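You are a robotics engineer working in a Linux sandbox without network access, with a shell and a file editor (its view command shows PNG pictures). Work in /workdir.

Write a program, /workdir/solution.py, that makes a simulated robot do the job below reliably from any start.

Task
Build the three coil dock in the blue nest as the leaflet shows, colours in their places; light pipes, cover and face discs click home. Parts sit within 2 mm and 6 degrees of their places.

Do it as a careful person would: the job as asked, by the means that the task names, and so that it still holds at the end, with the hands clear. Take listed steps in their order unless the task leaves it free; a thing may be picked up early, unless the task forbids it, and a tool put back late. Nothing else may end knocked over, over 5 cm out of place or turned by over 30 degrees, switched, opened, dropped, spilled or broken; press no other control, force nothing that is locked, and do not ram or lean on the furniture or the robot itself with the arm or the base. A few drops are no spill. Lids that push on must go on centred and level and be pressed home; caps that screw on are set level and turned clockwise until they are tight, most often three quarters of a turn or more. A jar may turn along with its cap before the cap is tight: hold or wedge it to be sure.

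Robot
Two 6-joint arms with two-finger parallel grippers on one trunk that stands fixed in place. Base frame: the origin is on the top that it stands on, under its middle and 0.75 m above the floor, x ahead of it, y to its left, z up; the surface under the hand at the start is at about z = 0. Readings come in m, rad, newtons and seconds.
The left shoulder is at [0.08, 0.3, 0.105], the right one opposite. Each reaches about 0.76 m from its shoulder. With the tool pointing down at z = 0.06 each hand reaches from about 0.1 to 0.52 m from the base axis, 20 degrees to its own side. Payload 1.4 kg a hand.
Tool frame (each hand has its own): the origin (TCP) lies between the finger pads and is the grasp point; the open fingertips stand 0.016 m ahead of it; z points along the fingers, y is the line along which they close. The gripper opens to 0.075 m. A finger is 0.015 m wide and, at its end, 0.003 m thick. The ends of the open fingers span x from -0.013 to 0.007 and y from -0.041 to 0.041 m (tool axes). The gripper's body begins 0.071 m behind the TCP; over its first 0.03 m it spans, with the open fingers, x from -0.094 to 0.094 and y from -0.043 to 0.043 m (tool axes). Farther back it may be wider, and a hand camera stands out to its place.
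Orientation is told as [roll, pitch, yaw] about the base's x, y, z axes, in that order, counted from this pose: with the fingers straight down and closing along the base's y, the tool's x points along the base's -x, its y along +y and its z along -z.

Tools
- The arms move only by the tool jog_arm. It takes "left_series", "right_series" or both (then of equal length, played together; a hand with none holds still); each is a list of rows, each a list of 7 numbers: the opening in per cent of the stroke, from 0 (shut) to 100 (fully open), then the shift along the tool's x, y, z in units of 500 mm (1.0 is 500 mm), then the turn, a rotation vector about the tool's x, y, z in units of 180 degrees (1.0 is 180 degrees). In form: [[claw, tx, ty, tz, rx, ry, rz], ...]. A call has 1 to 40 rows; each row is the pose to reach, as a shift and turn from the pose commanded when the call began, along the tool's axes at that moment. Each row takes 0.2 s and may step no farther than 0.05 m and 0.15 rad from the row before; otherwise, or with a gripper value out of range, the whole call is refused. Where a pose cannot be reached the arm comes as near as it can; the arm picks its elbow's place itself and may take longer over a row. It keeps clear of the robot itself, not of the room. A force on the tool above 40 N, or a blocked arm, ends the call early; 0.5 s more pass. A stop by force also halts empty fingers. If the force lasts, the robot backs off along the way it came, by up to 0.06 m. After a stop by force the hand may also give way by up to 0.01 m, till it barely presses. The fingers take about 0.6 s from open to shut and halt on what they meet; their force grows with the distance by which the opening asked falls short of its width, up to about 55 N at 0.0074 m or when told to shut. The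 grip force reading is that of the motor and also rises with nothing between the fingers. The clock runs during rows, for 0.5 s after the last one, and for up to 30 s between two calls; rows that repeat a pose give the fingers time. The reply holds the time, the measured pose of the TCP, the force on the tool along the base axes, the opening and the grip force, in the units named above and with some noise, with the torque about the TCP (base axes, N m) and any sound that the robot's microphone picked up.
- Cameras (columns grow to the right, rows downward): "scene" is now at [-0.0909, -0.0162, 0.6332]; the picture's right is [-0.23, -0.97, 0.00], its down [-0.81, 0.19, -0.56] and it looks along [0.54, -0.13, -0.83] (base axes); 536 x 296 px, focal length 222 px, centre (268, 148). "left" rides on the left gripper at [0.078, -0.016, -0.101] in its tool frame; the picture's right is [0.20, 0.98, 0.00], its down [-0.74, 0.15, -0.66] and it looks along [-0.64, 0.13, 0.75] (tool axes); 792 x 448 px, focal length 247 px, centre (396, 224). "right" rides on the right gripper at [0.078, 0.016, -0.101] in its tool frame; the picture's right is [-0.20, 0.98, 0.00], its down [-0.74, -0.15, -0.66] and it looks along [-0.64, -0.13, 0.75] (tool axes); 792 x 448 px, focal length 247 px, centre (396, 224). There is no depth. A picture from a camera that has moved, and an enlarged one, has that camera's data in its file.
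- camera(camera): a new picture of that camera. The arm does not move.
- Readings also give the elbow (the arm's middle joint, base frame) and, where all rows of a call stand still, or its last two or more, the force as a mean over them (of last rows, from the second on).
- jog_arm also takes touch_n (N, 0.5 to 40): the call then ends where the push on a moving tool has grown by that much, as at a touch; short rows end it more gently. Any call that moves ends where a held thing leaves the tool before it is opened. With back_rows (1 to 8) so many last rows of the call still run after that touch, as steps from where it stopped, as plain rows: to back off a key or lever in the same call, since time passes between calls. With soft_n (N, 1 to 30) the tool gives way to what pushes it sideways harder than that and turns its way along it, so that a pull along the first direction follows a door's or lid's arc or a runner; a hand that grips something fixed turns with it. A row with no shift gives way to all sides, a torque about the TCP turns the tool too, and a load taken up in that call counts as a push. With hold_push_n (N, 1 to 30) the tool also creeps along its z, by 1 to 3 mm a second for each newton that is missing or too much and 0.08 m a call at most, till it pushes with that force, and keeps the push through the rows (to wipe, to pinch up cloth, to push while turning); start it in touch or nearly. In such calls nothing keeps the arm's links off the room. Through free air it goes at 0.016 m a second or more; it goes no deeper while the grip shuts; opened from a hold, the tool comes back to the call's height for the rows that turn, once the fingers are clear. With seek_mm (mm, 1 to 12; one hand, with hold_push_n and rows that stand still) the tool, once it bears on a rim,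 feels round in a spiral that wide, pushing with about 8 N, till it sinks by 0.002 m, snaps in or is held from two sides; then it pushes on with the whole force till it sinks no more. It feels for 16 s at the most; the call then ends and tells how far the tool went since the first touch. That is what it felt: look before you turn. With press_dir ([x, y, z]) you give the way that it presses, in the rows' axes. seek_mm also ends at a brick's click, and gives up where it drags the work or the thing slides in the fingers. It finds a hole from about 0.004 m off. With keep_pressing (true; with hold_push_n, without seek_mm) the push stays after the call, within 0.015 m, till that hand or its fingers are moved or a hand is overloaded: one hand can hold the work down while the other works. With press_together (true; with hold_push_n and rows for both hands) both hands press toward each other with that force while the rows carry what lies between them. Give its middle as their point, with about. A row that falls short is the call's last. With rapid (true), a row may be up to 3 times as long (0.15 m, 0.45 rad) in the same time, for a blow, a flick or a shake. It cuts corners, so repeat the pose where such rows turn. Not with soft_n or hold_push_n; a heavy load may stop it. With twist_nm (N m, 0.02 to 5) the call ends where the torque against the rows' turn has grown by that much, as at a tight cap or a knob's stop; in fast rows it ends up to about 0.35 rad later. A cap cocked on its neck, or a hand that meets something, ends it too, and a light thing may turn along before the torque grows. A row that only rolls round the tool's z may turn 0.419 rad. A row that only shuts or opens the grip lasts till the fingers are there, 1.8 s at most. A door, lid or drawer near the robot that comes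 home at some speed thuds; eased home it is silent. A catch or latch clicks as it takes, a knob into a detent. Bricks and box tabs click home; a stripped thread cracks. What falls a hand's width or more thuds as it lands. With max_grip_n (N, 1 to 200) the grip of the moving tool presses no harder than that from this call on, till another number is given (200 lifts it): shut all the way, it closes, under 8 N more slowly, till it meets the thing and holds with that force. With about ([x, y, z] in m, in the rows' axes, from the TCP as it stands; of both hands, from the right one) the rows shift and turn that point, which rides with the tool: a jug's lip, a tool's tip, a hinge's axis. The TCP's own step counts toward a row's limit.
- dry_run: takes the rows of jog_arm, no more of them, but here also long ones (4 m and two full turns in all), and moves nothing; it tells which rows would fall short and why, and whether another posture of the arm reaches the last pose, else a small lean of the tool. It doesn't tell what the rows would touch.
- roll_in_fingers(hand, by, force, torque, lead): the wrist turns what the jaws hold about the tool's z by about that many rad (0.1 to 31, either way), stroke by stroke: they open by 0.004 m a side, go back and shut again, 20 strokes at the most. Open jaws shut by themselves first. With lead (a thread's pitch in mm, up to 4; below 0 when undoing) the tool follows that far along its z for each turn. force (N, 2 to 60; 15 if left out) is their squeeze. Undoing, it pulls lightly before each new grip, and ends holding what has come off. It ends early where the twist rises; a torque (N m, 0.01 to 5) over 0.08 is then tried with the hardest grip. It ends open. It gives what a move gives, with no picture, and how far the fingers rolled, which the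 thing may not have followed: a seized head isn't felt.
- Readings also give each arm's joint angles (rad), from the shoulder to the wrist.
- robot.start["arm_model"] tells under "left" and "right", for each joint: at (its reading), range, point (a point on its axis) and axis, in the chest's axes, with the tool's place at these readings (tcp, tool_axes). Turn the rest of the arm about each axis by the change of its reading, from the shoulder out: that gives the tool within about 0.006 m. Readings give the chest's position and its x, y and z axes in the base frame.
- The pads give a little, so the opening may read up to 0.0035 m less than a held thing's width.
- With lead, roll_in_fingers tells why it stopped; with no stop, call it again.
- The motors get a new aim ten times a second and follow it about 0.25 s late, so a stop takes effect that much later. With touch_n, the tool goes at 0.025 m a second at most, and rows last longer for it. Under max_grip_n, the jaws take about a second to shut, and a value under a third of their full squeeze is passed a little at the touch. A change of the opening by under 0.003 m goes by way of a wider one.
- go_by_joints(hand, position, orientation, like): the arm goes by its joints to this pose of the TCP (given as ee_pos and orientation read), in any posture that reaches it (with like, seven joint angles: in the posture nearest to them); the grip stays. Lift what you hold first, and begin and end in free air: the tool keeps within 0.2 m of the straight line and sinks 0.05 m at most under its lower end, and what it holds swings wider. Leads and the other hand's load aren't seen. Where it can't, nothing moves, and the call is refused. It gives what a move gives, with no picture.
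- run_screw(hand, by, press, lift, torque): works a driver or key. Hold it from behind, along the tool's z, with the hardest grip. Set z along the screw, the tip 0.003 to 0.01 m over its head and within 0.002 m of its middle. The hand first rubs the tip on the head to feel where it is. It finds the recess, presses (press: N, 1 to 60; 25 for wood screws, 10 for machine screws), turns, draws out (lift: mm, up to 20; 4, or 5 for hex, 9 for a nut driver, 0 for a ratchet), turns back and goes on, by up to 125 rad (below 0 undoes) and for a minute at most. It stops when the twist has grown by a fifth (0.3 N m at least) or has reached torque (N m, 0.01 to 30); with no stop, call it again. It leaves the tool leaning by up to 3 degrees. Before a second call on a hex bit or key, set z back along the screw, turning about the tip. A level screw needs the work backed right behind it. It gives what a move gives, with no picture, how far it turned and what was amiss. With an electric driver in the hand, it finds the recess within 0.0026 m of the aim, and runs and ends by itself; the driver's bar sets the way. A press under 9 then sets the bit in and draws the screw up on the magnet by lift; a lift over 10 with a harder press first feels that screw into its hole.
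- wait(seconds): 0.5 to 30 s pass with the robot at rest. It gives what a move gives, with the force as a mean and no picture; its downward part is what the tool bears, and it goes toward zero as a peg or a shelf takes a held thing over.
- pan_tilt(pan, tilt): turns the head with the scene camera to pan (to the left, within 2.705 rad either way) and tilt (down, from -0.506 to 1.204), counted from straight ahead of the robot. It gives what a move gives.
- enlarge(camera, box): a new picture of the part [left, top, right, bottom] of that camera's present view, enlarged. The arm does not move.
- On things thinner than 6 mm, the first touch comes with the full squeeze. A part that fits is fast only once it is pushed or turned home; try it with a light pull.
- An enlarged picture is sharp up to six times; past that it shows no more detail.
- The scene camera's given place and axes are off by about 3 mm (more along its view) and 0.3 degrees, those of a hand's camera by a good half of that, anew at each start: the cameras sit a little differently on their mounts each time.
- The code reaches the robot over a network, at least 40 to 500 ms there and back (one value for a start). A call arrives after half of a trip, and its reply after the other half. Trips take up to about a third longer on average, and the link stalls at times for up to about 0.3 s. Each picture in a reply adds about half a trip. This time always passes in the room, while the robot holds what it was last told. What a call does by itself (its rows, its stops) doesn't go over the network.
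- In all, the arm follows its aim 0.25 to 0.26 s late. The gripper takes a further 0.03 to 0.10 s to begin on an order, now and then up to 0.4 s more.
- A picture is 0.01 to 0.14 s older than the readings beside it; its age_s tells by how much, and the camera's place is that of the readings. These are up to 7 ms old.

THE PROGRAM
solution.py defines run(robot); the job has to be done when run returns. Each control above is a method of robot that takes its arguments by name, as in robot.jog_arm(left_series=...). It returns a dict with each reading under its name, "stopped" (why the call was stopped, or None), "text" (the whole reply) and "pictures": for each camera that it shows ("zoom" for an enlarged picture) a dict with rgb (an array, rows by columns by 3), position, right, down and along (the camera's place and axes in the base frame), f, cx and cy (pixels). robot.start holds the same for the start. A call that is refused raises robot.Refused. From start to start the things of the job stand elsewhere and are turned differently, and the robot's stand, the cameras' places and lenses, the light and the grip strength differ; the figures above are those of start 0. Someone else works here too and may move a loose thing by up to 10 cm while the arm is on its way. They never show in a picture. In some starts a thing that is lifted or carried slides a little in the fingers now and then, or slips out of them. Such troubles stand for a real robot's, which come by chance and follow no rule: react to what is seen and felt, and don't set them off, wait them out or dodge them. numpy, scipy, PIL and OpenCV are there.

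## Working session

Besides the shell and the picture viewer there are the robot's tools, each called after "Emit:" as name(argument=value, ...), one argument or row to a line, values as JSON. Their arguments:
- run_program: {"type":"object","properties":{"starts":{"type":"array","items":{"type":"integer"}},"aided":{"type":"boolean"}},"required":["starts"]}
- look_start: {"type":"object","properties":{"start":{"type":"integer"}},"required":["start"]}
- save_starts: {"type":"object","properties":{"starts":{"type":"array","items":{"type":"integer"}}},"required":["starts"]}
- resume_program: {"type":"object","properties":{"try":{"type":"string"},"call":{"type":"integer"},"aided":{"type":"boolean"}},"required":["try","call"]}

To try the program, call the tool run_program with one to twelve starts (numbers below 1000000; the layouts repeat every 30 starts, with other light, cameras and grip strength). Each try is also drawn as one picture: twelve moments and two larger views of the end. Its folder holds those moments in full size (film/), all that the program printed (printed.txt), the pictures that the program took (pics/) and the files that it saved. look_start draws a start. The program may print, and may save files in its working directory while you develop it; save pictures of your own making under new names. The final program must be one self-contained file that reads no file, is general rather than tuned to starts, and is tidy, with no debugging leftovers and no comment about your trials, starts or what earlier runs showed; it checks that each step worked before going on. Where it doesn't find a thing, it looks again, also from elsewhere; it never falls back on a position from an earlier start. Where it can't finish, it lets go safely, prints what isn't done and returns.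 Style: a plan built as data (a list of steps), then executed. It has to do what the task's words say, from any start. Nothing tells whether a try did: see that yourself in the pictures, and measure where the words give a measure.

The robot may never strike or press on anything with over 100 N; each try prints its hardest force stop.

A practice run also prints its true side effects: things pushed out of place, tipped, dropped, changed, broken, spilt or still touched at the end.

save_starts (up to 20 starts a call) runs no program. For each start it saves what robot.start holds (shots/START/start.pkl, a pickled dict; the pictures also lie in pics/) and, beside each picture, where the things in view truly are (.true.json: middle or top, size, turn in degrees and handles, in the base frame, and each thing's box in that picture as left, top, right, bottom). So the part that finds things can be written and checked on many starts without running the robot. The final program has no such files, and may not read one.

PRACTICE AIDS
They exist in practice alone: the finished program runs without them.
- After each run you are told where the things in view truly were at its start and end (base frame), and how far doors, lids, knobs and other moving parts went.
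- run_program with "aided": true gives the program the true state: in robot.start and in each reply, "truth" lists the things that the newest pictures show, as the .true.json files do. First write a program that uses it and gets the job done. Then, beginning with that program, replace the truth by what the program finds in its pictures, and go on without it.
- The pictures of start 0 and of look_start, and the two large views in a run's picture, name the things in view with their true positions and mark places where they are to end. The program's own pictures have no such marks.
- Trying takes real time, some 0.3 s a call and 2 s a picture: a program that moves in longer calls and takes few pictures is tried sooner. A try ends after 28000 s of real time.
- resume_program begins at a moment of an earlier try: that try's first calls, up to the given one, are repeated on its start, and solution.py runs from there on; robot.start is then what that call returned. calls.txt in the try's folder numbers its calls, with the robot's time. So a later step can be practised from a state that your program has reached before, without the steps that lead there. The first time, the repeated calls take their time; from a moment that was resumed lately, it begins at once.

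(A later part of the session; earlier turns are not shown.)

```bash
cd /workdir && wc -l src/*.py && ls runs | tail -30 && free -m
```

```text
  103 src/00_head.py
  182 src/10_shape.py
  182 src/20_fit.py
  102 src/22_chart.py
  166 src/25_parts.py
  132 src/27_plan.py
   59 src/30_arm.py
   72 src/40_belief.py
  248 src/50_robot.py
  249 src/60_room.py
  255 src/70_scene.py
  350 src/80_work.py
 2100 total
011_start20
011_start25
012_start30
012_start31
012_start32
012_start33
012_start34
012_start35
012_start36
012_start37
012_start38
012_start39
012_start40
012_start41
013_start50
013_start60
013_start62
013_start67
014_start100
014_start101
014_start102
014_start103
014_start91
014_start93
014_start94
014_start95
014_start96
014_start97
014_start98
014_start99
               total        used        free      shared  buff/cache   available
Mem:            3984         342        3383          13         488        3642
Swap:              0           0           0
```

```bash
cd /workdir && cat src/00_head.py src/10_shape.py src/20_fit.py
```

```text
"""Builds the three coil dock in the blue nest, in the order of its leaflet.

The head camera maps the bench. Every grasp and every placing is then aimed with the hand's own
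camera, by fitting the known outline of the part, and of what it goes on, to enlarged pictures.
Lengths are in metres, except in the drawings of the parts, which are in millimetres.
"""
import itertools
import re
from collections import Counter, namedtuple
from dataclasses import dataclass

import cv2
import numpy as np
from scipy import ndimage
from scipy.spatial import ConvexHull
from scipy.spatial.transform import Rotation

MM = 1e-3
DEG = np.pi / 180
UP = np.array([0.0, 0.0, 1.0])


class Trouble(Exception):
    """A step did not work out as it should."""


# ---------------------------------------------------------------- poses

def turn(vector):
    return cv2.Rodrigues(np.asarray(vector, float))[0]


def turn_x(angle):
    return turn([angle, 0, 0])


def turn_y(angle):
    return turn([0, angle, 0])


def turn_z(angle):
    return turn([0, 0, angle])


def turn_vector(rotation):
    return Rotation.from_matrix(rotation).as_rotvec()


def pose(rotation=None, position=(0, 0, 0)):
    out = np.eye(4)
    out[:3, 3] = position
    if rotation is not None:
        out[:3, :3] = rotation
    return out


def inverse(a):
    return pose(a[:3, :3].T, -a[:3, :3].T @ a[:3, 3])


def apply(a, points):
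    return np.asarray(points) @ a[:3, :3].T + a[:3, 3]


def moved(a, step):
    """Pose a after a turn step[:3] and a shift step[3:], both in its own axes."""
    return a @ pose(turn(step[:3]), step[3:])


def step_between(a, b):
    d = inverse(a) @ b
    return np.r_[turn_vector(d[:3, :3]), d[:3, 3]]


def shifted(a, shift):
    return pose(a[:3, :3], a[:3, 3] + shift)


def level(x, y, z=0.0, yaw=0.0):
    return pose(turn_z(yaw), (x, y, z))


def yaw_of(a):
    return np.arctan2(a[1, 0], a[0, 0])


def angle_between(u, v):
    return np.arctan2(np.linalg.norm(np.cross(u, v)), np.dot(u, v))


def wrapped(angle, period=2 * np.pi):
    return (angle + period / 2) % period - period / 2


def skew(v):
    return np.array([[0, -v[2], v[1]], [v[2], 0, -v[0]], [-v[1], v[0], 0]])


def carry_steps(a):
    """Matrix that takes a small step of frame X to the same motion as a step of frame X @ a."""
    back = a[:3, :3].T
    return np.block([[back, np.zeros((3, 3))], [-back @ skew(a[:3, 3]), back]])



# ---------------------------------------------------------------- outlines of things

BRIGHT = np.array([0.58, 0.58, 0.58])
DARK = -BRIGHT
PALE = np.array([0.95, -0.3, -0.1])
ORANGE = np.array([0.95, 0.15, -0.3])
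BLUE = np.array([0.0, -0.55, 0.85])
GREEN = np.array([-0.3, 0.85, -0.5])
ANY = np.zeros(3)
ALWAYS, INSIDE, OUTSIDE = 0, 1, -1


class Drum(namedtuple("Drum", "middle radius bottom top bore", defaults=[0.0])):
    """An upright cylinder, perhaps with a bore of that radius."""

    def shifted(self, shift):
        return self._replace(middle=self.middle + shift[:2], bottom=self.bottom + shift[2],
                             top=self.top + shift[2])

    def distances(self, points):
        aside = np.linalg.norm(points[:, :2] - self.middle, axis=1) - self.radius
        return np.maximum(aside, np.maximum(self.bottom - points[:, 2], points[:, 2] - self.top))

    def stops(self, points, rays, grow):
        offset, flat = points[:, :2] - self.middle, (rays[:, :2] ** 2).sum(1)
        middle = -(offset * rays[:, :2]).sum(1) / flat
        square = middle ** 2 - ((offset ** 2).sum(1) - (self.radius + grow) ** 2) / flat
        half = np.sqrt(np.maximum(square, 0))
        ends = np.sort((np.array([self.bottom - grow, self.top + grow]) - points[:, 2:]) / rays[:, 2:])
        enter, leave = np.maximum(middle - half, ends[:, 0]), np.minimum(middle + half, ends[:, 1])
        stopped = enter.clip(0) < leave.clip(0, 1)
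        return stopped & ~self.passes(points, rays, grow) if self.bore else stopped

    def passes(self, points, rays, grow):
        """Which rays leave by the bore without meeting its wall."""
        ends = [points + rays * ((z - points[:, 2:]) / rays[:, 2:]).clip(0) for z in (self.bottom, self.top)]
        return np.all([np.linalg.norm(end[:, :2] - self.middle, axis=1) < self.bore - grow
                       for end in ends], axis=0)


class Hull(namedtuple("Hull", "planes holes")):
    """A convex solid, with the bores of drums as the holes through it."""

    def shifted(self, shift):
        normals = self.planes[:, :3]
        return Hull(np.c_[normals, self.planes[:, 3] - normals @ shift],
                    [hole.shifted(shift) for hole in self.holes])

    def distances(self, points):
        return (points @ self.planes[:, :3].T + self.planes[:, 3]).max(1)

    def stops(self, points, rays, grow):
        rate = rays @ self.planes[:, :3].T
        crossing = (grow - self.planes[:, 3] - points @ self.planes[:, :3].T) / rate
        stopped = (np.where(rate < 0, crossing, 0).max(1, initial=0)
                   < np.where(rate > 0, crossing, 1).min(1, initial=1))
        for hole in self.holes:
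            stopped &= ~hole.passes(points, rays, grow)
        return stopped


def circle(radius, z, count=12, x=0.0, y=0.0):
    angle = np.arange(count) * 2 * np.pi / count
    return np.c_[x + radius * np.cos(angle), y + radius * np.sin(angle), np.full(count, z)]


def lattice(*axes):
    return np.array(list(itertools.product(*axes)), float)


class Shape:
    """Edges of a thing, and the solids that can hide edges. Drawn in millimetres.

    An edge's tint is the colour by which its inner side differs from its outer side. Some edges
    show only to an eye that is INSIDE or OUTSIDE of them.
    """

    def __init__(self):
        self.edges, self.shafts, self.solids = [], [], []
        self.bounds = np.zeros((0, 3))

    def _enclose(self, corners):
        corners = np.vstack([self.bounds, corners])
        self.bounds = np.array([corners.min(0), corners.max(0)])

    def _edge(self, points, tangents, inward, tint, shows):
        parts = np.broadcast_arrays(points * MM, tangents, inward, tint)
        self.edges.append(np.c_[np.hstack(parts), np.full(len(points), shows)])

    def line(self, a, b, inward, tint=ANY, pitch=3.0, shows=ALWAYS):
        a, b = np.array(a, float), np.array(b, float)
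        length = np.linalg.norm(b - a)
        count = max(2, int(length / pitch))
        share = (np.arange(count)[:, None] + 0.5) / count
        self._edge(a + share * (b - a), (b - a) / length, np.array(inward, float), tint, shows)

    def frame(self, x0, x1, y0, y1, z, tint=ANY, pitch=3.0, corner=0.5, shows=ALWAYS):
        for y, inward in ((y0, 1), (y1, -1)):
            self.line((x0 + corner, y, z), (x1 - corner, y, z), (0, inward, 0), tint, pitch, shows)
        for x, inward in ((x0, 1), (x1, -1)):
            self.line((x, y0 + corner, z), (x, y1 - corner, z), (inward, 0, 0), tint, pitch, shows)

    def ring(self, x, y, z, radius, tint=ANY, count=24, shows=ALWAYS):
        out = circle(1, 0, count)
        self._edge((x, y, z) + radius * out, np.cross(UP, out), -out, tint, shows)

    def box(self, x0, x1, y0, y1, z0, z1, holes=()):
        """Holes are (x, radius) pairs on the middle line."""
        planes = np.c_[np.vstack([-np.eye(3), np.eye(3)]), np.array([x0, y0, z0, -x1, -y1, -z1]) * MM]
        self.solids.append(Hull(planes, [Drum(np.array([x, 0]) * MM, *np.array([bore, z0, z1, bore]) * MM)
                                         for x, bore in holes]))
        self._enclose(np.array([(x0, y0, z0), (x1, y1, z1)]) * MM)

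    def hull(self, corners):
        self.solids.append(Hull(ConvexHull(np.array(corners) * MM).equations, []))
        self._enclose(np.array(corners) * MM)

    def drum(self, x, y, radius, z0, z1, bore=0.0):
        self.solids.append(Drum(np.array([x, y]) * MM, *np.array([radius, z0, z1, bore]) * MM))
        self._enclose(np.array([(x - radius, y - radius, z0), (x + radius, y + radius, z1)]) * MM)

    def shaft(self, x, y, radius, z0, z1, tint=ANY, count=8):
        """An upright cylinder whose flanks are seen as edges."""
        self.drum(x, y, radius, z0, z1)
        self.shafts.append((self.solids[-1], tint, count))

    def add(self, other, x=0.0, z=0.0, edges=True):
        """Takes in another shape, set down at x and z (millimetres)."""
        shift = np.array([x, 0, z]) * MM
        self.solids += [solid.shifted(shift) for solid in other.solids]
        self._enclose(other.bounds + shift)
        if edges:
            self.edges += [edge + np.r_[shift, np.zeros(10)] for edge in other.edges]
            self.shafts += [(drum.shifted(shift), tint, count) for drum, tint, count in other.shafts]
        return self

    def corners(self, grow=0.0):
        return lattice(*(self.bounds + [[-grow], [grow]]).T)

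    def span(self):
        return np.ptp(np.vstack(self.edges)[:, :3], axis=0).max()

    def distances(self, points):
        """How far the points lie outside the solids, at least."""
        return np.min([solid.distances(points) for solid in self.solids], axis=0)

    def samples(self, eye):
        """Rows of point, tangent, inward and tint, for the edges that show from the eye."""
        rows = np.vstack(self.edges)
        rows = [rows[rows[:, 12] * ((eye - rows[:, :3]) * rows[:, 6:9]).sum(1) >= 0, :12]]
        for drum, tint, count in self.shafts:
            toward = eye[:2] - drum.middle
            if np.linalg.norm(toward) > 1.5 * drum.radius:
                spread = np.arccos(drum.radius / np.linalg.norm(toward))
                heights = np.linspace(drum.bottom, drum.top, 2 * count + 1)[1::2, None]
                for angle in np.arctan2(toward[1], toward[0]) + np.array([-spread, spread]):
                    out = np.array([np.cos(angle), np.sin(angle), 0])
                    points = np.r_[drum.middle, 0] + drum.radius * out + heights * UP
                    rows.append(np.hstack(np.broadcast_arrays(points, UP, -out, tint)))
        rows = np.vstack(rows)
        return rows[~self.hides(rows[:, :3], eye)]

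    def hides(self, points, eye, grow=-0.2 * MM):
        """Which points have one of the solids between them and the eye."""
        rays = eye - points
        rays[np.abs(rays) < 1e-9] = 1e-9
        hidden = np.zeros(len(points), bool)
        for solid in self.solids:
            hidden |= solid.stops(points, rays, grow)
        return hidden


class Balls(namedtuple("Balls", "rows")):
    """Balls (x, y, z, radius) that can hide points, as a shape can."""

    def hides(self, points, eye, grow=0.0):
        rays, offsets = eye - points, self.rows[:, None, :3] - points
        shares = ((offsets * rays).sum(2) / (rays ** 2).sum(1)).clip(0, 1)
        return (np.linalg.norm(offsets - shares[..., None] * rays, axis=2) < self.rows[:, 3:] + grow).any(0)


# ---------------------------------------------------------------- fitting outlines to pictures

class Picture:
    def __init__(self, data):
        self.rgb = np.asarray(data["rgb"])
        self.image = self.rgb.astype(np.float32)
        self.kept = {0: self.image}
        self.f, self.centre = data["f"], np.array([data["cx"], data["cy"]])
        self.size = np.array(self.rgb.shape[1::-1])
        axes = np.c_[data["right"], data["down"], data["along"]]
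        self.pose = pose(Rotation.from_matrix(axes).as_matrix(), data["position"])

    def project(self, points):
        """Pixels of points given in the camera's frame."""
        return self.centre + self.f * points[..., :2] / np.maximum(points[..., 2:], 1e-3)

    def inside(self, pixels, margin=3):
        return ((pixels >= margin) & (pixels <= self.size - margin)).all(-1)

    def colours(self, pixels, blur=0.0):
        blur = round(3 * blur) / 3
        if blur not in self.kept:
            self.kept[blur] = cv2.GaussianBlur(self.image, (0, 0), blur)
        grid = (pixels - 0.5).astype(np.float32)
        return cv2.remap(self.kept[blur], grid[..., 0], grid[..., 1], cv2.INTER_LINEAR,
                         borderMode=cv2.BORDER_REPLICATE)

    def slopes(self, blur, shrink):
        """Colour gradients down and across a shrunk and blurred copy, evened out for brightness."""
        if (key := ("slopes", round(4 * np.log(blur)), shrink)) not in self.kept:
            small = cv2.resize(self.image, None, fx=1 / shrink, fy=1 / shrink, interpolation=cv2.INTER_AREA)
            smooth = cv2.GaussianBlur(small, (0, 0), blur / shrink)
            gain = 100 * max(1.0, 0.8 * blur) / shrink / (60 + smooth.mean(2, keepdims=True))
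            self.kept[key] = [slope * gain for slope in np.gradient(smooth, axis=(0, 1))]


Fit = namedtuple("Fit", "pose step information support count")


class Fitter:
    """Finds a shape's pose in the camera's frame from pictures taken from one place.

    Blinds are (shape, pose) pairs of other things that may stand in front of it.
    """

    def __init__(self, pictures, shape, blinds=()):
        self.pictures = sorted(pictures, key=lambda picture: -picture.f)
        self.shape, self.blinds = shape, blinds

    def seen(self, where):
        """Per picture, the visible edge samples that no sharper picture shows."""
        rows = self.shape.samples(inverse(where)[:3, 3])
        points = apply(where, rows[:, :3])
        free = points[:, 2] > 0.03
        for shape, place in self.blinds:
            back = inverse(place)
            free &= ~shape.hides(apply(back, points), back[:3, 3], grow=0.7 * MM)
        for picture in self.pictures:
            mine = free & picture.inside(picture.project(points), 5)
            free &= ~mine
            if mine.any():
                yield picture, rows[mine]

    @staticmethod
    def outline(picture, rows, where):
        """Pixels, inward normals, and how far along these the pixels move per step of the pose."""
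        points = apply(where, rows[:, :3])
        pixels = picture.project(points)
        along = picture.project(apply(where, rows[:, :3] + 1e-4 * rows[:, 3:6])) - pixels
        inward = picture.project(apply(where, rows[:, :3] + 1e-4 * rows[:, 6:9])) - pixels
        normals = along[:, ::-1] * (-1, 1) / (np.linalg.norm(along, axis=1, keepdims=True) + 1e-12)
        normals *= np.where((normals * inward).sum(1, keepdims=True) < 0, -1, 1)
        depth = points[:, 2:]
        pull = np.c_[normals, -(normals * points[:, :2] / depth).sum(1)] * picture.f / depth
        pull = pull @ where[:3, :3]
        return pixels, normals, np.c_[np.cross(rows[:, :3], pull), pull]

    @staticmethod
    def strengths(picture, rows, pixels, normals, offsets, blur):
        """How much like the expected edge the picture is at the offsets along each normal."""
        tangents = normals[:, ::-1] * (-1, 1)
        lines = pixels[:, None] + offsets[None, :, None] * normals[:, None]
        spread = max(1.5, 1.5 * blur)
        grid = np.concatenate([lines + k * spread * tangents[:, None] for k in (-1, 0, 1)], 1)
        profile = picture.colours(grid, blur).reshape(len(rows), 3, len(offsets), 3).mean(1)
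        rise = np.gradient(profile, offsets, axis=1) * max(1.0, 0.8 * blur)
        rise *= 100 / (60 + profile.mean(2, keepdims=True))
        return Fitter.likeness(rise, rows[:, None, 9:12]) * picture.inside(lines, 1)

    @staticmethod
    def likeness(rise, tint):
        """An edge of another tint than expected still counts, but for less."""
        size = np.sqrt(np.einsum("...c,...c", rise, rise))
        return np.maximum(np.einsum("...c,...c", rise, tint), np.where(tint.any(-1), 0.15, 0.7) * size)

    def scores(self, where, steps, grain):
        """How well each of many trial steps away from a pose fits, judged at a grain (metres)."""
        score = np.zeros(len(steps))
        turns = where[:3, :3] @ Rotation.from_rotvec(steps[:, :3]).as_matrix()
        shifts = apply(where, steps[:, 3:])
        for picture, rows in self.seen(where):
            rows = rows[::1 + len(rows) // 160]
            _, normals, _ = self.outline(picture, rows, where)
            blur = max(0.8, 0.6 * grain * picture.f / np.linalg.norm(where[:3, 3]))
            shrink = max(1, int(blur / 1.5))
            slope_v, slope_u = picture.slopes(blur, shrink)
            pixels = picture.project(rows[:, :3] @ turns.transpose(0, 2, 1) + shifts[:, None])
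            last = np.array(slope_u.shape[1::-1]) - 1
            u, v = np.moveaxis(np.clip(pixels / shrink, 0, last).astype(int), -1, 0)
            rise = slope_u[v, u] * normals[:, :1] + slope_v[v, u] * normals[:, 1:]
            strength = self.likeness(rise, rows[:, 9:12])
            score += np.where(picture.inside(pixels, 0), strength / (strength + 5), 0.3).sum(1)
        return score

    def doubt(self, where, spread):
        """How far the outline may lie from where it is expected, in metres."""
        squares = [np.einsum("ni,ij,nj->n", pull, spread, pull) / picture.f ** 2
                   for picture, rows in self.seen(where)
                   for pull in [self.outline(picture, rows, where)[2]]]
        return np.sqrt(np.hstack(squares).mean()) * np.linalg.norm(where[:3, 3]) if squares else 0.0

    def locate(self, guess, spread):
        """The best fit within the spread: trial poses are drawn, and the best ones followed up."""
        doubt, size = self.doubt(guess, spread), self.shape.span()
        draws = np.random.default_rng(0).standard_normal((3000, 6)) @ np.linalg.cholesky(spread).T
        starts, fine = [guess], max(0.7 * MM, 0.01 * size)
        if doubt > 0.7 * fine:
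            grain = np.clip(doubt / 3, fine, 0.12 * size)
            order = np.argsort(-self.scores(guess, 1.3 * draws, grain))
            starts = [self.narrow(moved(guess, 1.3 * draws[k]), draws[:500] / doubt, grain, fine)
                      for k in order[:4]]
        fits = [self.refine(guess, spread, 1.2 * fine, start) for start in starts]
        return max(fits, key=lambda fit: fit.support * np.sqrt(fit.count) * np.exp(
            -0.004 * fit.step @ np.linalg.solve(spread, fit.step)))

    def narrow(self, where, draws, grain, fine):
        """Climbs to the best fit near a pose, at an ever finer grain."""
        for width in np.geomspace(grain, fine, 2 + int(grain > 2 * fine)):
            steps = 1.2 * width * draws
            where = moved(where, steps[np.argsort(-self.scores(where, steps, width))[:4]].mean(0))
        return where

    def matches(self, where, reach):
        """Per picture: samples, their pull on the pose, offsets to the edges and trust in these."""
        for picture, rows in self.seen(where):
            pixels, normals, pull = self.outline(picture, rows, where)
            sigma = max(0.9, reach * picture.f / np.linalg.norm(where[:3, 3]))
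            offsets = np.linspace(-1, 1, 25) * (2.5 * sigma + 2)
            strength = self.strengths(picture, rows, pixels, normals, offsets, 0.3 * sigma)
            before, here, after = strength[:, :-2], strength[:, 1:-1], strength[:, 2:]
            peak = (here > before) & (here >= after)
            bend = np.minimum(before - 2 * here + after, -1e-6)
            places = offsets[1:-1] + peak * 0.5 * (before - after) / bend * (offsets[1] - offsets[0])
            odds = peak * here ** 2 / (here ** 2 + 25) * np.sqrt(here / 10 + 0.2)
            odds = odds * np.exp(-0.5 * (places / sigma) ** 2)
            total = odds.sum(1)
            miss = (odds * places).sum(1) / (total + 1e-9)
            yield picture, rows, pull, miss, total / (total + 0.1), sigma

    def refine(self, guess, spread, reach=1.5 * MM, start=None):
        """Draws the outline onto the edges. Spread is the guess's covariance, in its own axes."""
        prior = np.linalg.inv(spread)
        where = guess if start is None else start
        information, support, count = np.zeros((6, 6)), 0.0, 0
        for width in np.r_[np.geomspace(reach, 0.2 * MM, 7), 0.2 * MM, 0.2 * MM]:
            information, drive, found, count = np.zeros((6, 6)), np.zeros(6), 0.0, 0
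            for picture, rows, pull, miss, trust, sigma in self.matches(where, width):
                weight = trust / (sigma + 0.5) ** 2
                information += (pull * weight[:, None]).T @ pull
                drive += pull.T @ (weight * miss)
                found, count = found + trust.sum(), count + len(rows)
            share = min(1.0, 120 / max(count, 1))
            information, support = information * share, found / max(count, 1)
            drive = drive * share - prior @ step_between(guess, where)
            where = moved(where, np.linalg.solve(information + prior, drive))
        return Fit(where, step_between(guess, where), information, support, count)


def spread_of(tilt, yaw, across, height):
    return np.diag(np.square([tilt, tilt, yaw, across, across, height]))
```

```bash
cd /workdir && cat src/22_chart.py src/25_parts.py src/27_plan.py
```

```text
# ---------------------------------------------------------------- finding things by their colours

class Paint:
    """Ranges of redness, blueness and brightness: logarithms of ratios, evened out by the bench."""
    BENCH = (-2.0, -0.27), (-0.14, 0.04), (-0.9, 0.8)
    BLUE = (-0.9, -0.1), (0.2, 1.0), (-0.8, 1.0)
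    GREEN = (-1.4, -0.17), (-0.8, -0.15), (-0.9, 0.7)
    ORANGE = (0.28, 0.8), (-1.2, -0.27), (-0.7, 1.0)
    RED = (0.6, 1.6), (-0.35, 0.15), (-0.7, 0.8)
    YELLOW = (-0.05, 0.33), (-2.0, -0.5), (-0.2, 1.0)
    PINK = (0.14, 0.5), (-0.04, 0.25), (0.1, 1.1)
    WHITE = (-0.25, 0.16), (-0.17, 0.15), (0.33, 2.0)
    SNOW = (-0.25, 0.16), (-0.17, 0.15), (0.65, 2.0)
    GREY = (-0.22, 0.12), (-0.07, 0.2), (0.15, 0.85)
    SLATE = (-0.22, 0.14), (-0.06, 0.2), (-0.9, 0.35)
    BLACK = (-0.4, 0.25), (-0.2, 0.22), (-4.0, -0.15)


# At least that share of the points (millimetres) has the paint, or else lacks it.
Patch = namedtuple("Patch", "paint least points has", defaults=[True])


def lacks(paint, least, points):
    return Patch(paint, least, points, False)


class Chart:
    """The bench as seen from one place, redrawn from straight above."""
    CELL = 1.5 * MM
    XS, YS = np.arange(-0.06, 0.8, CELL), np.arange(-0.87, 0.87, CELL)

    def __init__(self, pictures, camera):
        self.eye, self.masks = camera[:3, 3], {}
        colours = np.zeros((len(self.XS), len(self.YS), 3), np.float32)
        self.shown = np.zeros(colours.shape[:2], bool)
        plane = np.stack(np.broadcast_arrays(self.XS[:, None], self.YS, 0), -1)
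        local = apply(inverse(camera), plane).astype(np.float32)
        steep = np.linalg.norm(local, axis=2) < 2.4 * self.eye[2]
        for picture in pictures:
            pixels = picture.project(local)
            inside = picture.inside(pixels, 1) & steep
            colours[inside] = picture.colours(pixels, 0.6)[inside]
            self.shown |= inside
        red, green, blue = np.log(colours + 8).transpose(2, 0, 1)
        brightness = np.log(colours.mean(2) + 8)
        bench = self.shown & (red - green < -0.4) & (np.abs(blue - green + 0.06) < 0.13)
        cast, light = (np.median(tone[bench]) if bench.any() else 0 for tone in (blue - green + 0.06, brightness))
        self.tones = red - green, blue - green - cast, brightness - light

    @classmethod
    def cells(cls, x, y):
        return tuple(np.rint((place - axis[0]) / cls.CELL).astype(int).clip(0, len(axis) - 1)
                     for place, axis in ((x, cls.XS), (y, cls.YS)))

    @classmethod
    def extent(cls, mask):
        """The least and the greatest x and y of the mask's broad parts."""
        rows, columns = np.nonzero(ndimage.binary_opening(mask, np.ones((15, 15))))
        return np.array([(axis[cells.min()], axis[cells.max()])
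                         for axis, cells in ((cls.XS, rows), (cls.YS, columns))]).T

    def mask(self, paint):
        if paint not in self.masks:
            self.masks[paint] = self.shown & np.all([(low < tone) & (tone < high) for tone, (low, high)
                                                     in zip(self.tones, paint)], axis=0)
        return self.masks[paint]

    def shares(self, patch, spots, height):
        """For each spot (x, y, yaw), the share of the patch's points that look as they should."""
        x, y, z = (patch.points.T * MM).astype(np.float32)
        scale = self.eye[2] / (self.eye[2] - height - z)
        found = []
        for some in np.array_split(spots.astype(np.float32), 1 + len(spots) * len(x) // 400000):
            cos, sin = np.cos(some[:, 2:]), np.sin(some[:, 2:])
            places = some[:, :1] + cos * x - sin * y, some[:, 1:2] + sin * x + cos * y
            cells = self.cells(*(eye + scale * (place - eye) for place, eye in zip(places, self.eye)))
            found.append((self.shown[cells] & (self.mask(patch.paint)[cells] == patch.has)).mean(1))
        return np.concatenate(found)

    def search(self, patches, period, height):
        """Poses in which the patches match, best first. The first patch is round the middle."""
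        size = max(np.abs(patch.points[:, :2]).max() for patch in patches) * MM
        step = np.clip(size / 50, self.CELL, 4 * MM)
        spots = np.stack(np.meshgrid(np.arange(0, 0.72, step), np.arange(-0.8, 0.8, step), 0), -1)
        spots = spots.reshape(-1, 3)
        spots = spots[self.shares(patches[0], spots, height) >= patches[0].least]
        yaws = np.arange(0, period or 1e-3, 2 * step / size)
        spots = (spots[:, None] + yaws[:, None] * UP).reshape(-1, 3)
        scores = np.zeros(len(spots))
        for patch in patches[1:]:
            shares = self.shares(patch, spots, height)
            good = shares >= patch.least
            spots, scores = spots[good], (scores + shares)[good]
        while len(spots):
            best = spots[np.argmax(scores)]
            off = np.c_[spots[:, :2] - best[:2], wrapped(spots[:, 2] - best[2], period or 1)]
            near = (np.hypot(off[:, 0], off[:, 1]) < 0.7 * size) & (np.abs(off[:, 2]) < 1)
            x, y, yaw = best + off[near & (scores > scores.max() - 0.05)].mean(0)
            yield level(x, y, height, yaw)
            spots, scores = spots[~near], scores[~near]


# ---------------------------------------------------------------- drawings of the parts

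POSTS, SOCKETS, FAN_PLACE = (-72, 2, 76), (-35, 39, 113), -114
NEST_TOP = 10.2


def leaflet_point(across, up):
    return np.array([0.5 * up, across, 0.866 * up])


def leaflet_shape():
    s = Shape()
    corners = [leaflet_point(*corner) for corner in ((-213, 0), (213, 0), (213, 304), (-213, 304))]
    for k in range(4):
        s.line(corners[k - 1], corners[k], corners[k - 2] - corners[k - 1], BRIGHT, 10)
    s.hull(corners + [(200, -213, 0), (200, 213, 0)])
    return s


def nest_shape():
    s = Shape()
    s.frame(-155, 155, -44.8, 44.8, 10, BLUE, pitch=5)
    s.box(-155, 155, -44.8, 44.8, 0, 10)
    s.frame(-154.1, -142.9, -28, 28, 11.1, ORANGE)
    for a in (-1, 1):
        ridges = [(*sorted((a * 136.9, a * 141.4)), -20, 20)]
        for b in (-1, 1):
            s.ring(a * 147, b * 37, 11.5, 3.8, BRIGHT, 16)
            ridges.append((*sorted((a * 78, a * 122)), *sorted((b * 30.7, b * 35.3))))
        for ridge in ridges:
            s.frame(*ridge, 14.1, pitch=5)
            s.box(*ridge, 10, 14.1)
    return s


def floor_shape():
    s = Shape()
    s.frame(-135, 135, -29.3, 29.3, 2.4, DARK, pitch=5, shows=INSIDE)
    s.frame(-135, 135, -29.2, 29.2, 0.1, DARK, pitch=5, shows=OUTSIDE)
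    s.box(-135, 135, -29.2, 29.2, 0, 2.4)
    s.frame(-129.7, 129.7, -24.8, 24.8, 8.2, pitch=8)
    s.box(-129.7, 129.7, -24.8, 24.8, 2, 8.2)
    s.frame(-129.2, -106, -22, 22, 11.6, ORANGE)
    s.box(-129.2, -106, -22, 22, 2, 11.6)
    for x in (-100, *SOCKETS):
        s.frame(x - 1.8, x + 1.8, -19.7, 19.7, 11.7, pitch=4)
        s.box(x - 1.8, x + 1.8, -19.7, 19.7, 2, 11.7)
    for x in POSTS:
        s.ring(x, 0, 11.6, 7.8)
        s.drum(x, 0, 7.8, 2, 11.6)
        s.shaft(x, 0, 3.8, 11.6, 30.4)
        s.ring(x, 0, 30.4, 3.8, count=16)
        s.ring(x, 0, 32, 2.3, count=12)
    return s


def board_shape():
    s = Shape()
    s.frame(-130, 130, -24.3, 24.3, 1.6, GREEN, pitch=5)
    s.box(-130, 130, -24.3, 24.3, 0, 1.6)
    for x in POSTS:
        s.ring(x, 0, 1.6, 4.5, -GREEN, 16)
    for x in SOCKETS:
        s.ring(x, 0, 7.7, 7.2, shows=INSIDE)
        s.ring(x, 0, 7.7, 5.15, count=16)
        s.ring(x, 0, 1.6, 7.2, -GREEN)
        s.drum(x, 0, 7.2, 1.6, 7.7)
        for a in (-1, 1):
            s.frame(x + a * 6.5 - 3, x + a * 6.5 + 3, -a * 17 - 3, -a * 17 + 3, 2.4, -GREEN, 2)
    for half, tint in ((15.7, BRIGHT), (13.2, DARK)):
        s.frame(FAN_PLACE - half, FAN_PLACE + half, -half, half, 5, tint, corner=2)
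    s.box(FAN_PLACE - 15.7, FAN_PLACE + 15.7, -15.7, 15.7, 1.6, 5)
    return s


def fan_shape():
    s = Shape()
    s.frame(-12.8, 12.8, -12.8, 12.8, 12.7, DARK, 1.5, 2, INSIDE)
    s.frame(-12.6, 12.6, -12.6, 12.6, 0.3, DARK, 1.5, 2, OUTSIDE)
    s.frame(-11, 11, -11, 11, 13, ANY, 2, 2, OUTSIDE)
    s.ring(0, 0, 12.5, 4.5, ORANGE, 32)
    s.box(-12.6, 12.6, -12.6, 12.6, 0.3, 12.5)
    return s


def pipe_shape():
    s = Shape()
    s.shaft(0, 0, 4.95, 0.7, 21.9, PALE, 14)
    s.ring(0, 0, 0.7, 4.95, PALE, 36)
    s.ring(0, 0, 21.9, 4.95, count=36)
    s.ring(0, 0, 24.1, 3.3, count=20)
    return s


def sink_shape():
    s = Shape()
    s.ring(0, 0, 10, 4.35, count=36)
    s.drum(0, 0, 11, 0, 10)
    for k in range(20):
        spin = turn_z(k * np.pi / 10)
        for a in (-1, 1):
            s.line(spin @ (12, a * 1.2, 10), spin @ (16.6, a * 0.75, 10), spin @ (0, -a, 0), PALE, 1.6)
        s.line(spin @ (17, -0.4, 10), spin @ (17, 0.4, 10), spin @ (-1, 0, 0), PALE)
    return s


def disc_shape(radius, bottom, top, tint=ANY, bore=0.0):
    s = Shape()
    s.ring(0, 0, top, radius, tint, 56, INSIDE)
    s.ring(0, 0, bottom, radius, tint, 56, OUTSIDE)
    s.drum(0, 0, radius, bottom, top, bore)
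    if bore:
        s.ring(0, 0, top, bore, count=20, shows=OUTSIDE)
    return s


def coil_shape(radius):
    s = disc_shape(radius, 0.1, 4, bore=4.35)
    s.ring(0, 0, 4, radius - 3.1, count=40)
    s.ring(0, 0, 4, 8.1)
    return s


def cover_shape():
    s = Shape()
    s.frame(-135, 135, -29, 29, 33, BRIGHT, pitch=5)
    s.frame(-135, 135, -29, 29, 0, BRIGHT, pitch=5)
    holes = [(x, 22.7) for x in POSTS] + [(x, 6) for x in SOCKETS]
    s.box(-135, 135, -29, 29, 30, 33, holes)
    for a in (-1, 1):
        s.box(*sorted((a * 131, a * 135)), -29, 29, 0, 31)
        s.box(-135, 135, *sorted((a * 25, a * 29)), 0, 31)
    for x, radius in holes:
        s.ring(x, 0, 33, radius, DARK, 8 + int(1.4 * radius))
    for y in range(-15, 16, 5):
        s.frame(-126, -102, y - 1.1, y + 1.1, 33, DARK, pitch=6)
    return s


def face_shape():
    return disc_shape(26, 6, 11)


def finger_outline(half):
    """The edges of both fingers as their own camera sees them, half open by so many millimetres."""
    s = Shape()
    for a in (-1, 1):
        s.line((-7, a * half, 11.7), (-12.1, a * half, 6.9), (0, 0, -1), DARK, 1.2)
        s.line((-13.6, a * half, 5.4), (-36.2, a * half, -27), (1, 0, 0), DARK, 2)
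        s.line((6, a * (half + 3), 11), (6, a * (half + 7.4), -13.4), (0, -a, 0), DARK, 1.5)
        s.line((6, a * (half + 7.4), -13.4), (6, a * (half + 21.8), -48), (0, -a, 0), DARK, 2)
    return s


def finger_solids(half):
    s = Shape()
    s.box(-94, 12, -60, 60, -100, -66)
    for a in (-1, 1):
        tip = [(7, 14, 3.2), (-6, 14, 3.2), (-13, 7, 4)]
        waist = [(7, -13.4, 7.6), (-27, -13.4, 7.6)]
        root = [(8, -66, 29), (-64, -66, 29)]
        for corners in (tip + waist, waist + root):
            s.hull([(x, a * (half + y), z) for x, z, thick in corners for y in (0, thick)])
    return s


# ---------------------------------------------------------------- the parts and the plan

@dataclass(frozen=True)
class Grip:
    """Where the fingers take a part (millimetres), and by what steps they may turn round it.

    A flat part on the bench is taken with the fingertips pushed down on the bench.
    """
    width: float
    tips: float
    top: float
    x: float = 0.0
    period: float = 0.0
    push: float = 0.0


@dataclass(frozen=True, eq=False)
class Kind:
    """A sort of thing: half its length and width, and its height, in millimetres.

    Period is the turn that maps it onto itself, zero for round parts. It may lie on a rack of the
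    height shelf. Its guides begin at the height entry above its place; it is let go at drop.
    A part that clicks home has spots (along x) on which it may be pressed.
    """
    name: str
    shape: Shape
    looks: tuple
    size: tuple
    period: float = 0.0
    grips: tuple = ()
    entry: float = 0.0
    drop: float = 0.0
    shelf: float = 0.0
    spots: tuple = ()
    squeeze: float = 20.0


def circles(z, *radii):
    return np.vstack([circle(radius, z, 10) for radius in radii])


def border(length, width, z):
    return np.vstack([lattice(np.linspace(-length, length, 9), (-width, width), [z]),
                      lattice((-length, length), np.linspace(-width, width, 7), [z])])


def coil(colour, paint, radius):
    looks = (Patch(paint, 0.5, circles(4, 6.2)), Patch(Paint.ORANGE, 0.6, circles(4, radius / 2 + 2.5)),
             Patch(paint, 0.3, circles(4, radius - 1.5)))
    grips = Grip(2 * radius, -1.5, 4), Grip(2 * radius, 0.3, 4, push=3)
    return Kind(colour + " coil", coil_shape(radius), looks, (radius, radius, 4), 0, grips,
                entry=6.3, drop=2, shelf=15)


def face(colour, paint):
    looks = (Patch(paint, 1, circle(2, 11, 3)), Patch(paint, 0.95, circles(11, 4, 7, 12, 22)),
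             lacks(paint, 0.7, circles(8, 33)))
    return Kind(colour + " face disc", face_shape(), looks, (26, 26, 11), 0, (Grip(52, 6.3, 11),),
                entry=6, spots=(0,))


WHOLE = 2 * np.pi
LEAFLET = Kind("leaflet", leaflet_shape(), (
    Patch(Paint.WHITE, 0.6, np.array([leaflet_point(y, 8) for y in range(-20, 21, 10)])),
    lacks(Paint.WHITE, 0.6, lattice([-12], range(-200, 201, 50), [0])),
    Patch(Paint.WHITE, 0.7, np.array([leaflet_point(*p) for p in lattice(range(-208, 209, 52), (8, 50, 100))])),
    lacks(Paint.WHITE, 0.6, np.array([leaflet_point(*p) for p in lattice((-226, 226), (10, 40, 70, 100))]))),
    (200, 213, 263), WHOLE)
NEST = Kind("nest", nest_shape(), (
    Patch(Paint.BLUE, 0.1, circles(10, 40)),
    Patch(Paint.BLUE, 0.5, border(134, 40, 10)),
    lacks(Paint.BLUE, 0.8, border(162, 52, 8)),
    Patch(Paint.BLUE, 0.6, lattice([148], range(-25, 26, 10), [10]))),
    (155, 45, 14), WHOLE)
FLOOR = Kind("floor", floor_shape(), (
    Patch(Paint.SLATE, 0.5, circles(8, 15)),
    Patch(Paint.ORANGE, 0.5, lattice((-123, -112), (-15, 0, 15), [11.6])),
    Patch(Paint.SLATE, 0.6, lattice((-90, -55, -15, 20, 58, 95, 125), (-19, 19), [8])),
    lacks(Paint.SLATE, 0.4, border(143, 37, 3))),
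    (135, 29, 32), WHOLE, (Grip(7.8, 16, 30, x=2),), entry=4, shelf=7, squeeze=40)
BOARD = Kind("board", board_shape(), (
    Patch(Paint.GREEN, 0.6, circles(1.6, 14)),
    Patch(Paint.BLACK, 0.3, np.vstack([circle(6, 7.7, 4, x) for x in SOCKETS])),
    Patch(Paint.GREEN, 0.55, border(122, 18, 1.6)),
    lacks(Paint.GREEN, 0.8, border(137, 31, 1.6)),
    Patch(Paint.WHITE, 0, border(14.5, 14.5, 5) + (FAN_PLACE, 0, 0))),
    (130, 24.5, 8), WHOLE, (Grip(49, -5, 1.6, period=np.pi),), entry=20, shelf=14)
FAN = Kind("fan", fan_shape(), (
    Patch(Paint.ORANGE, 0.7, circle(1.5, 12.5, 4)),
    Patch(Paint.BLACK, 0.7, border(10, 10, 13)),
    lacks(Paint.BLACK, 0.25, border(16, 16, 8))),
    (13, 13, 13), WHOLE / 4, (Grip(26, 6.5, 13, period=WHOLE / 4),), entry=4.5)
PIPE = Kind("light pipe", pipe_shape(), (
    Patch(Paint.WHITE, 0.75, circle(1.7, 24, 4)),
    lacks(Paint.WHITE, 0.5, circles(24, 8.5)),
    Patch(Paint.BENCH, 0.25, circles(24, 10, 14))),
    (5, 5, 24), 0, (Grip(10, 10, 22),), entry=6.1, spots=(0,), squeeze=35)
SINK = Kind("heat sink", sink_shape(), (
    Patch(Paint.WHITE, 0.8, circles(10, 8)),
    lacks(Paint.WHITE, 0.5, circle(1, 10, 4)),
    lacks(Paint.WHITE, 0.6, circles(8, 23))),
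    (17, 17, 10), 0, (Grip(34, 3, 10),), entry=18.3)
FERRITE = Kind("ferrite", disc_shape(21.9, 0.2, 1.8, bore=4.35), (
    Patch(Paint.BLACK, 0.9, circles(2, 10)),
    Patch(Paint.BLACK, 0.9, circles(2, 18)),
    lacks(Paint.BLACK, 0.7, circles(2, 26))),
    (22, 22, 2), 0, (Grip(44, -4, 2), Grip(44, 0.3, 2, push=3)), entry=8.3, shelf=15.3)
COVER = Kind("cover", cover_shape(), (
    Patch(Paint.WHITE, 0.4, circles(33, 26)),
    lacks(Paint.WHITE, 0.8, lattice(POSTS, (-10, 10), [33])),
    Patch(Paint.WHITE, 0.8, lattice((-97, -35, 39, 105, 125), (-22, -14, 14, 22), [33])),
    lacks(Paint.SNOW, 0, lattice((-120, -114, -108), range(-15, 16, 5), [33])),
    lacks(Paint.WHITE, 0.3, border(142, 36, 33))),
    (135, 29, 33), WHOLE, (Grip(58, 16, 33, period=np.pi),), entry=11, spots=(-97, 104), squeeze=35)
COILS = coil("blue", Paint.BLUE, 21.4), coil("yellow", Paint.YELLOW, 18), coil("red", Paint.RED, 14.35)
FACES = face("black", Paint.BLACK), face("grey", Paint.GREY), face("pink", Paint.PINK)

# A step puts a part x along the dock from its middle, and z above the nest's plate (millimetres).
Step = namedtuple("Step", "kind x z")
PLAN = [
    Step(FLOOR, 0, 0),
    Step(BOARD, 0, 12.1),
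    Step(FAN, FAN_PLACE, 13.7),
    *(Step(PIPE, x, 13.7) for x in SOCKETS),
    *(Step(SINK, x, 13.7) for x in POSTS),
    *(Step(FERRITE, x, 23.7) for x in POSTS),
    *(Step(kind, x, 25.7) for kind, x in zip(COILS, POSTS)),
    Step(COVER, 0, 3),
    *(Step(kind, x, 30) for kind, x in zip(FACES, POSTS)),
]
```

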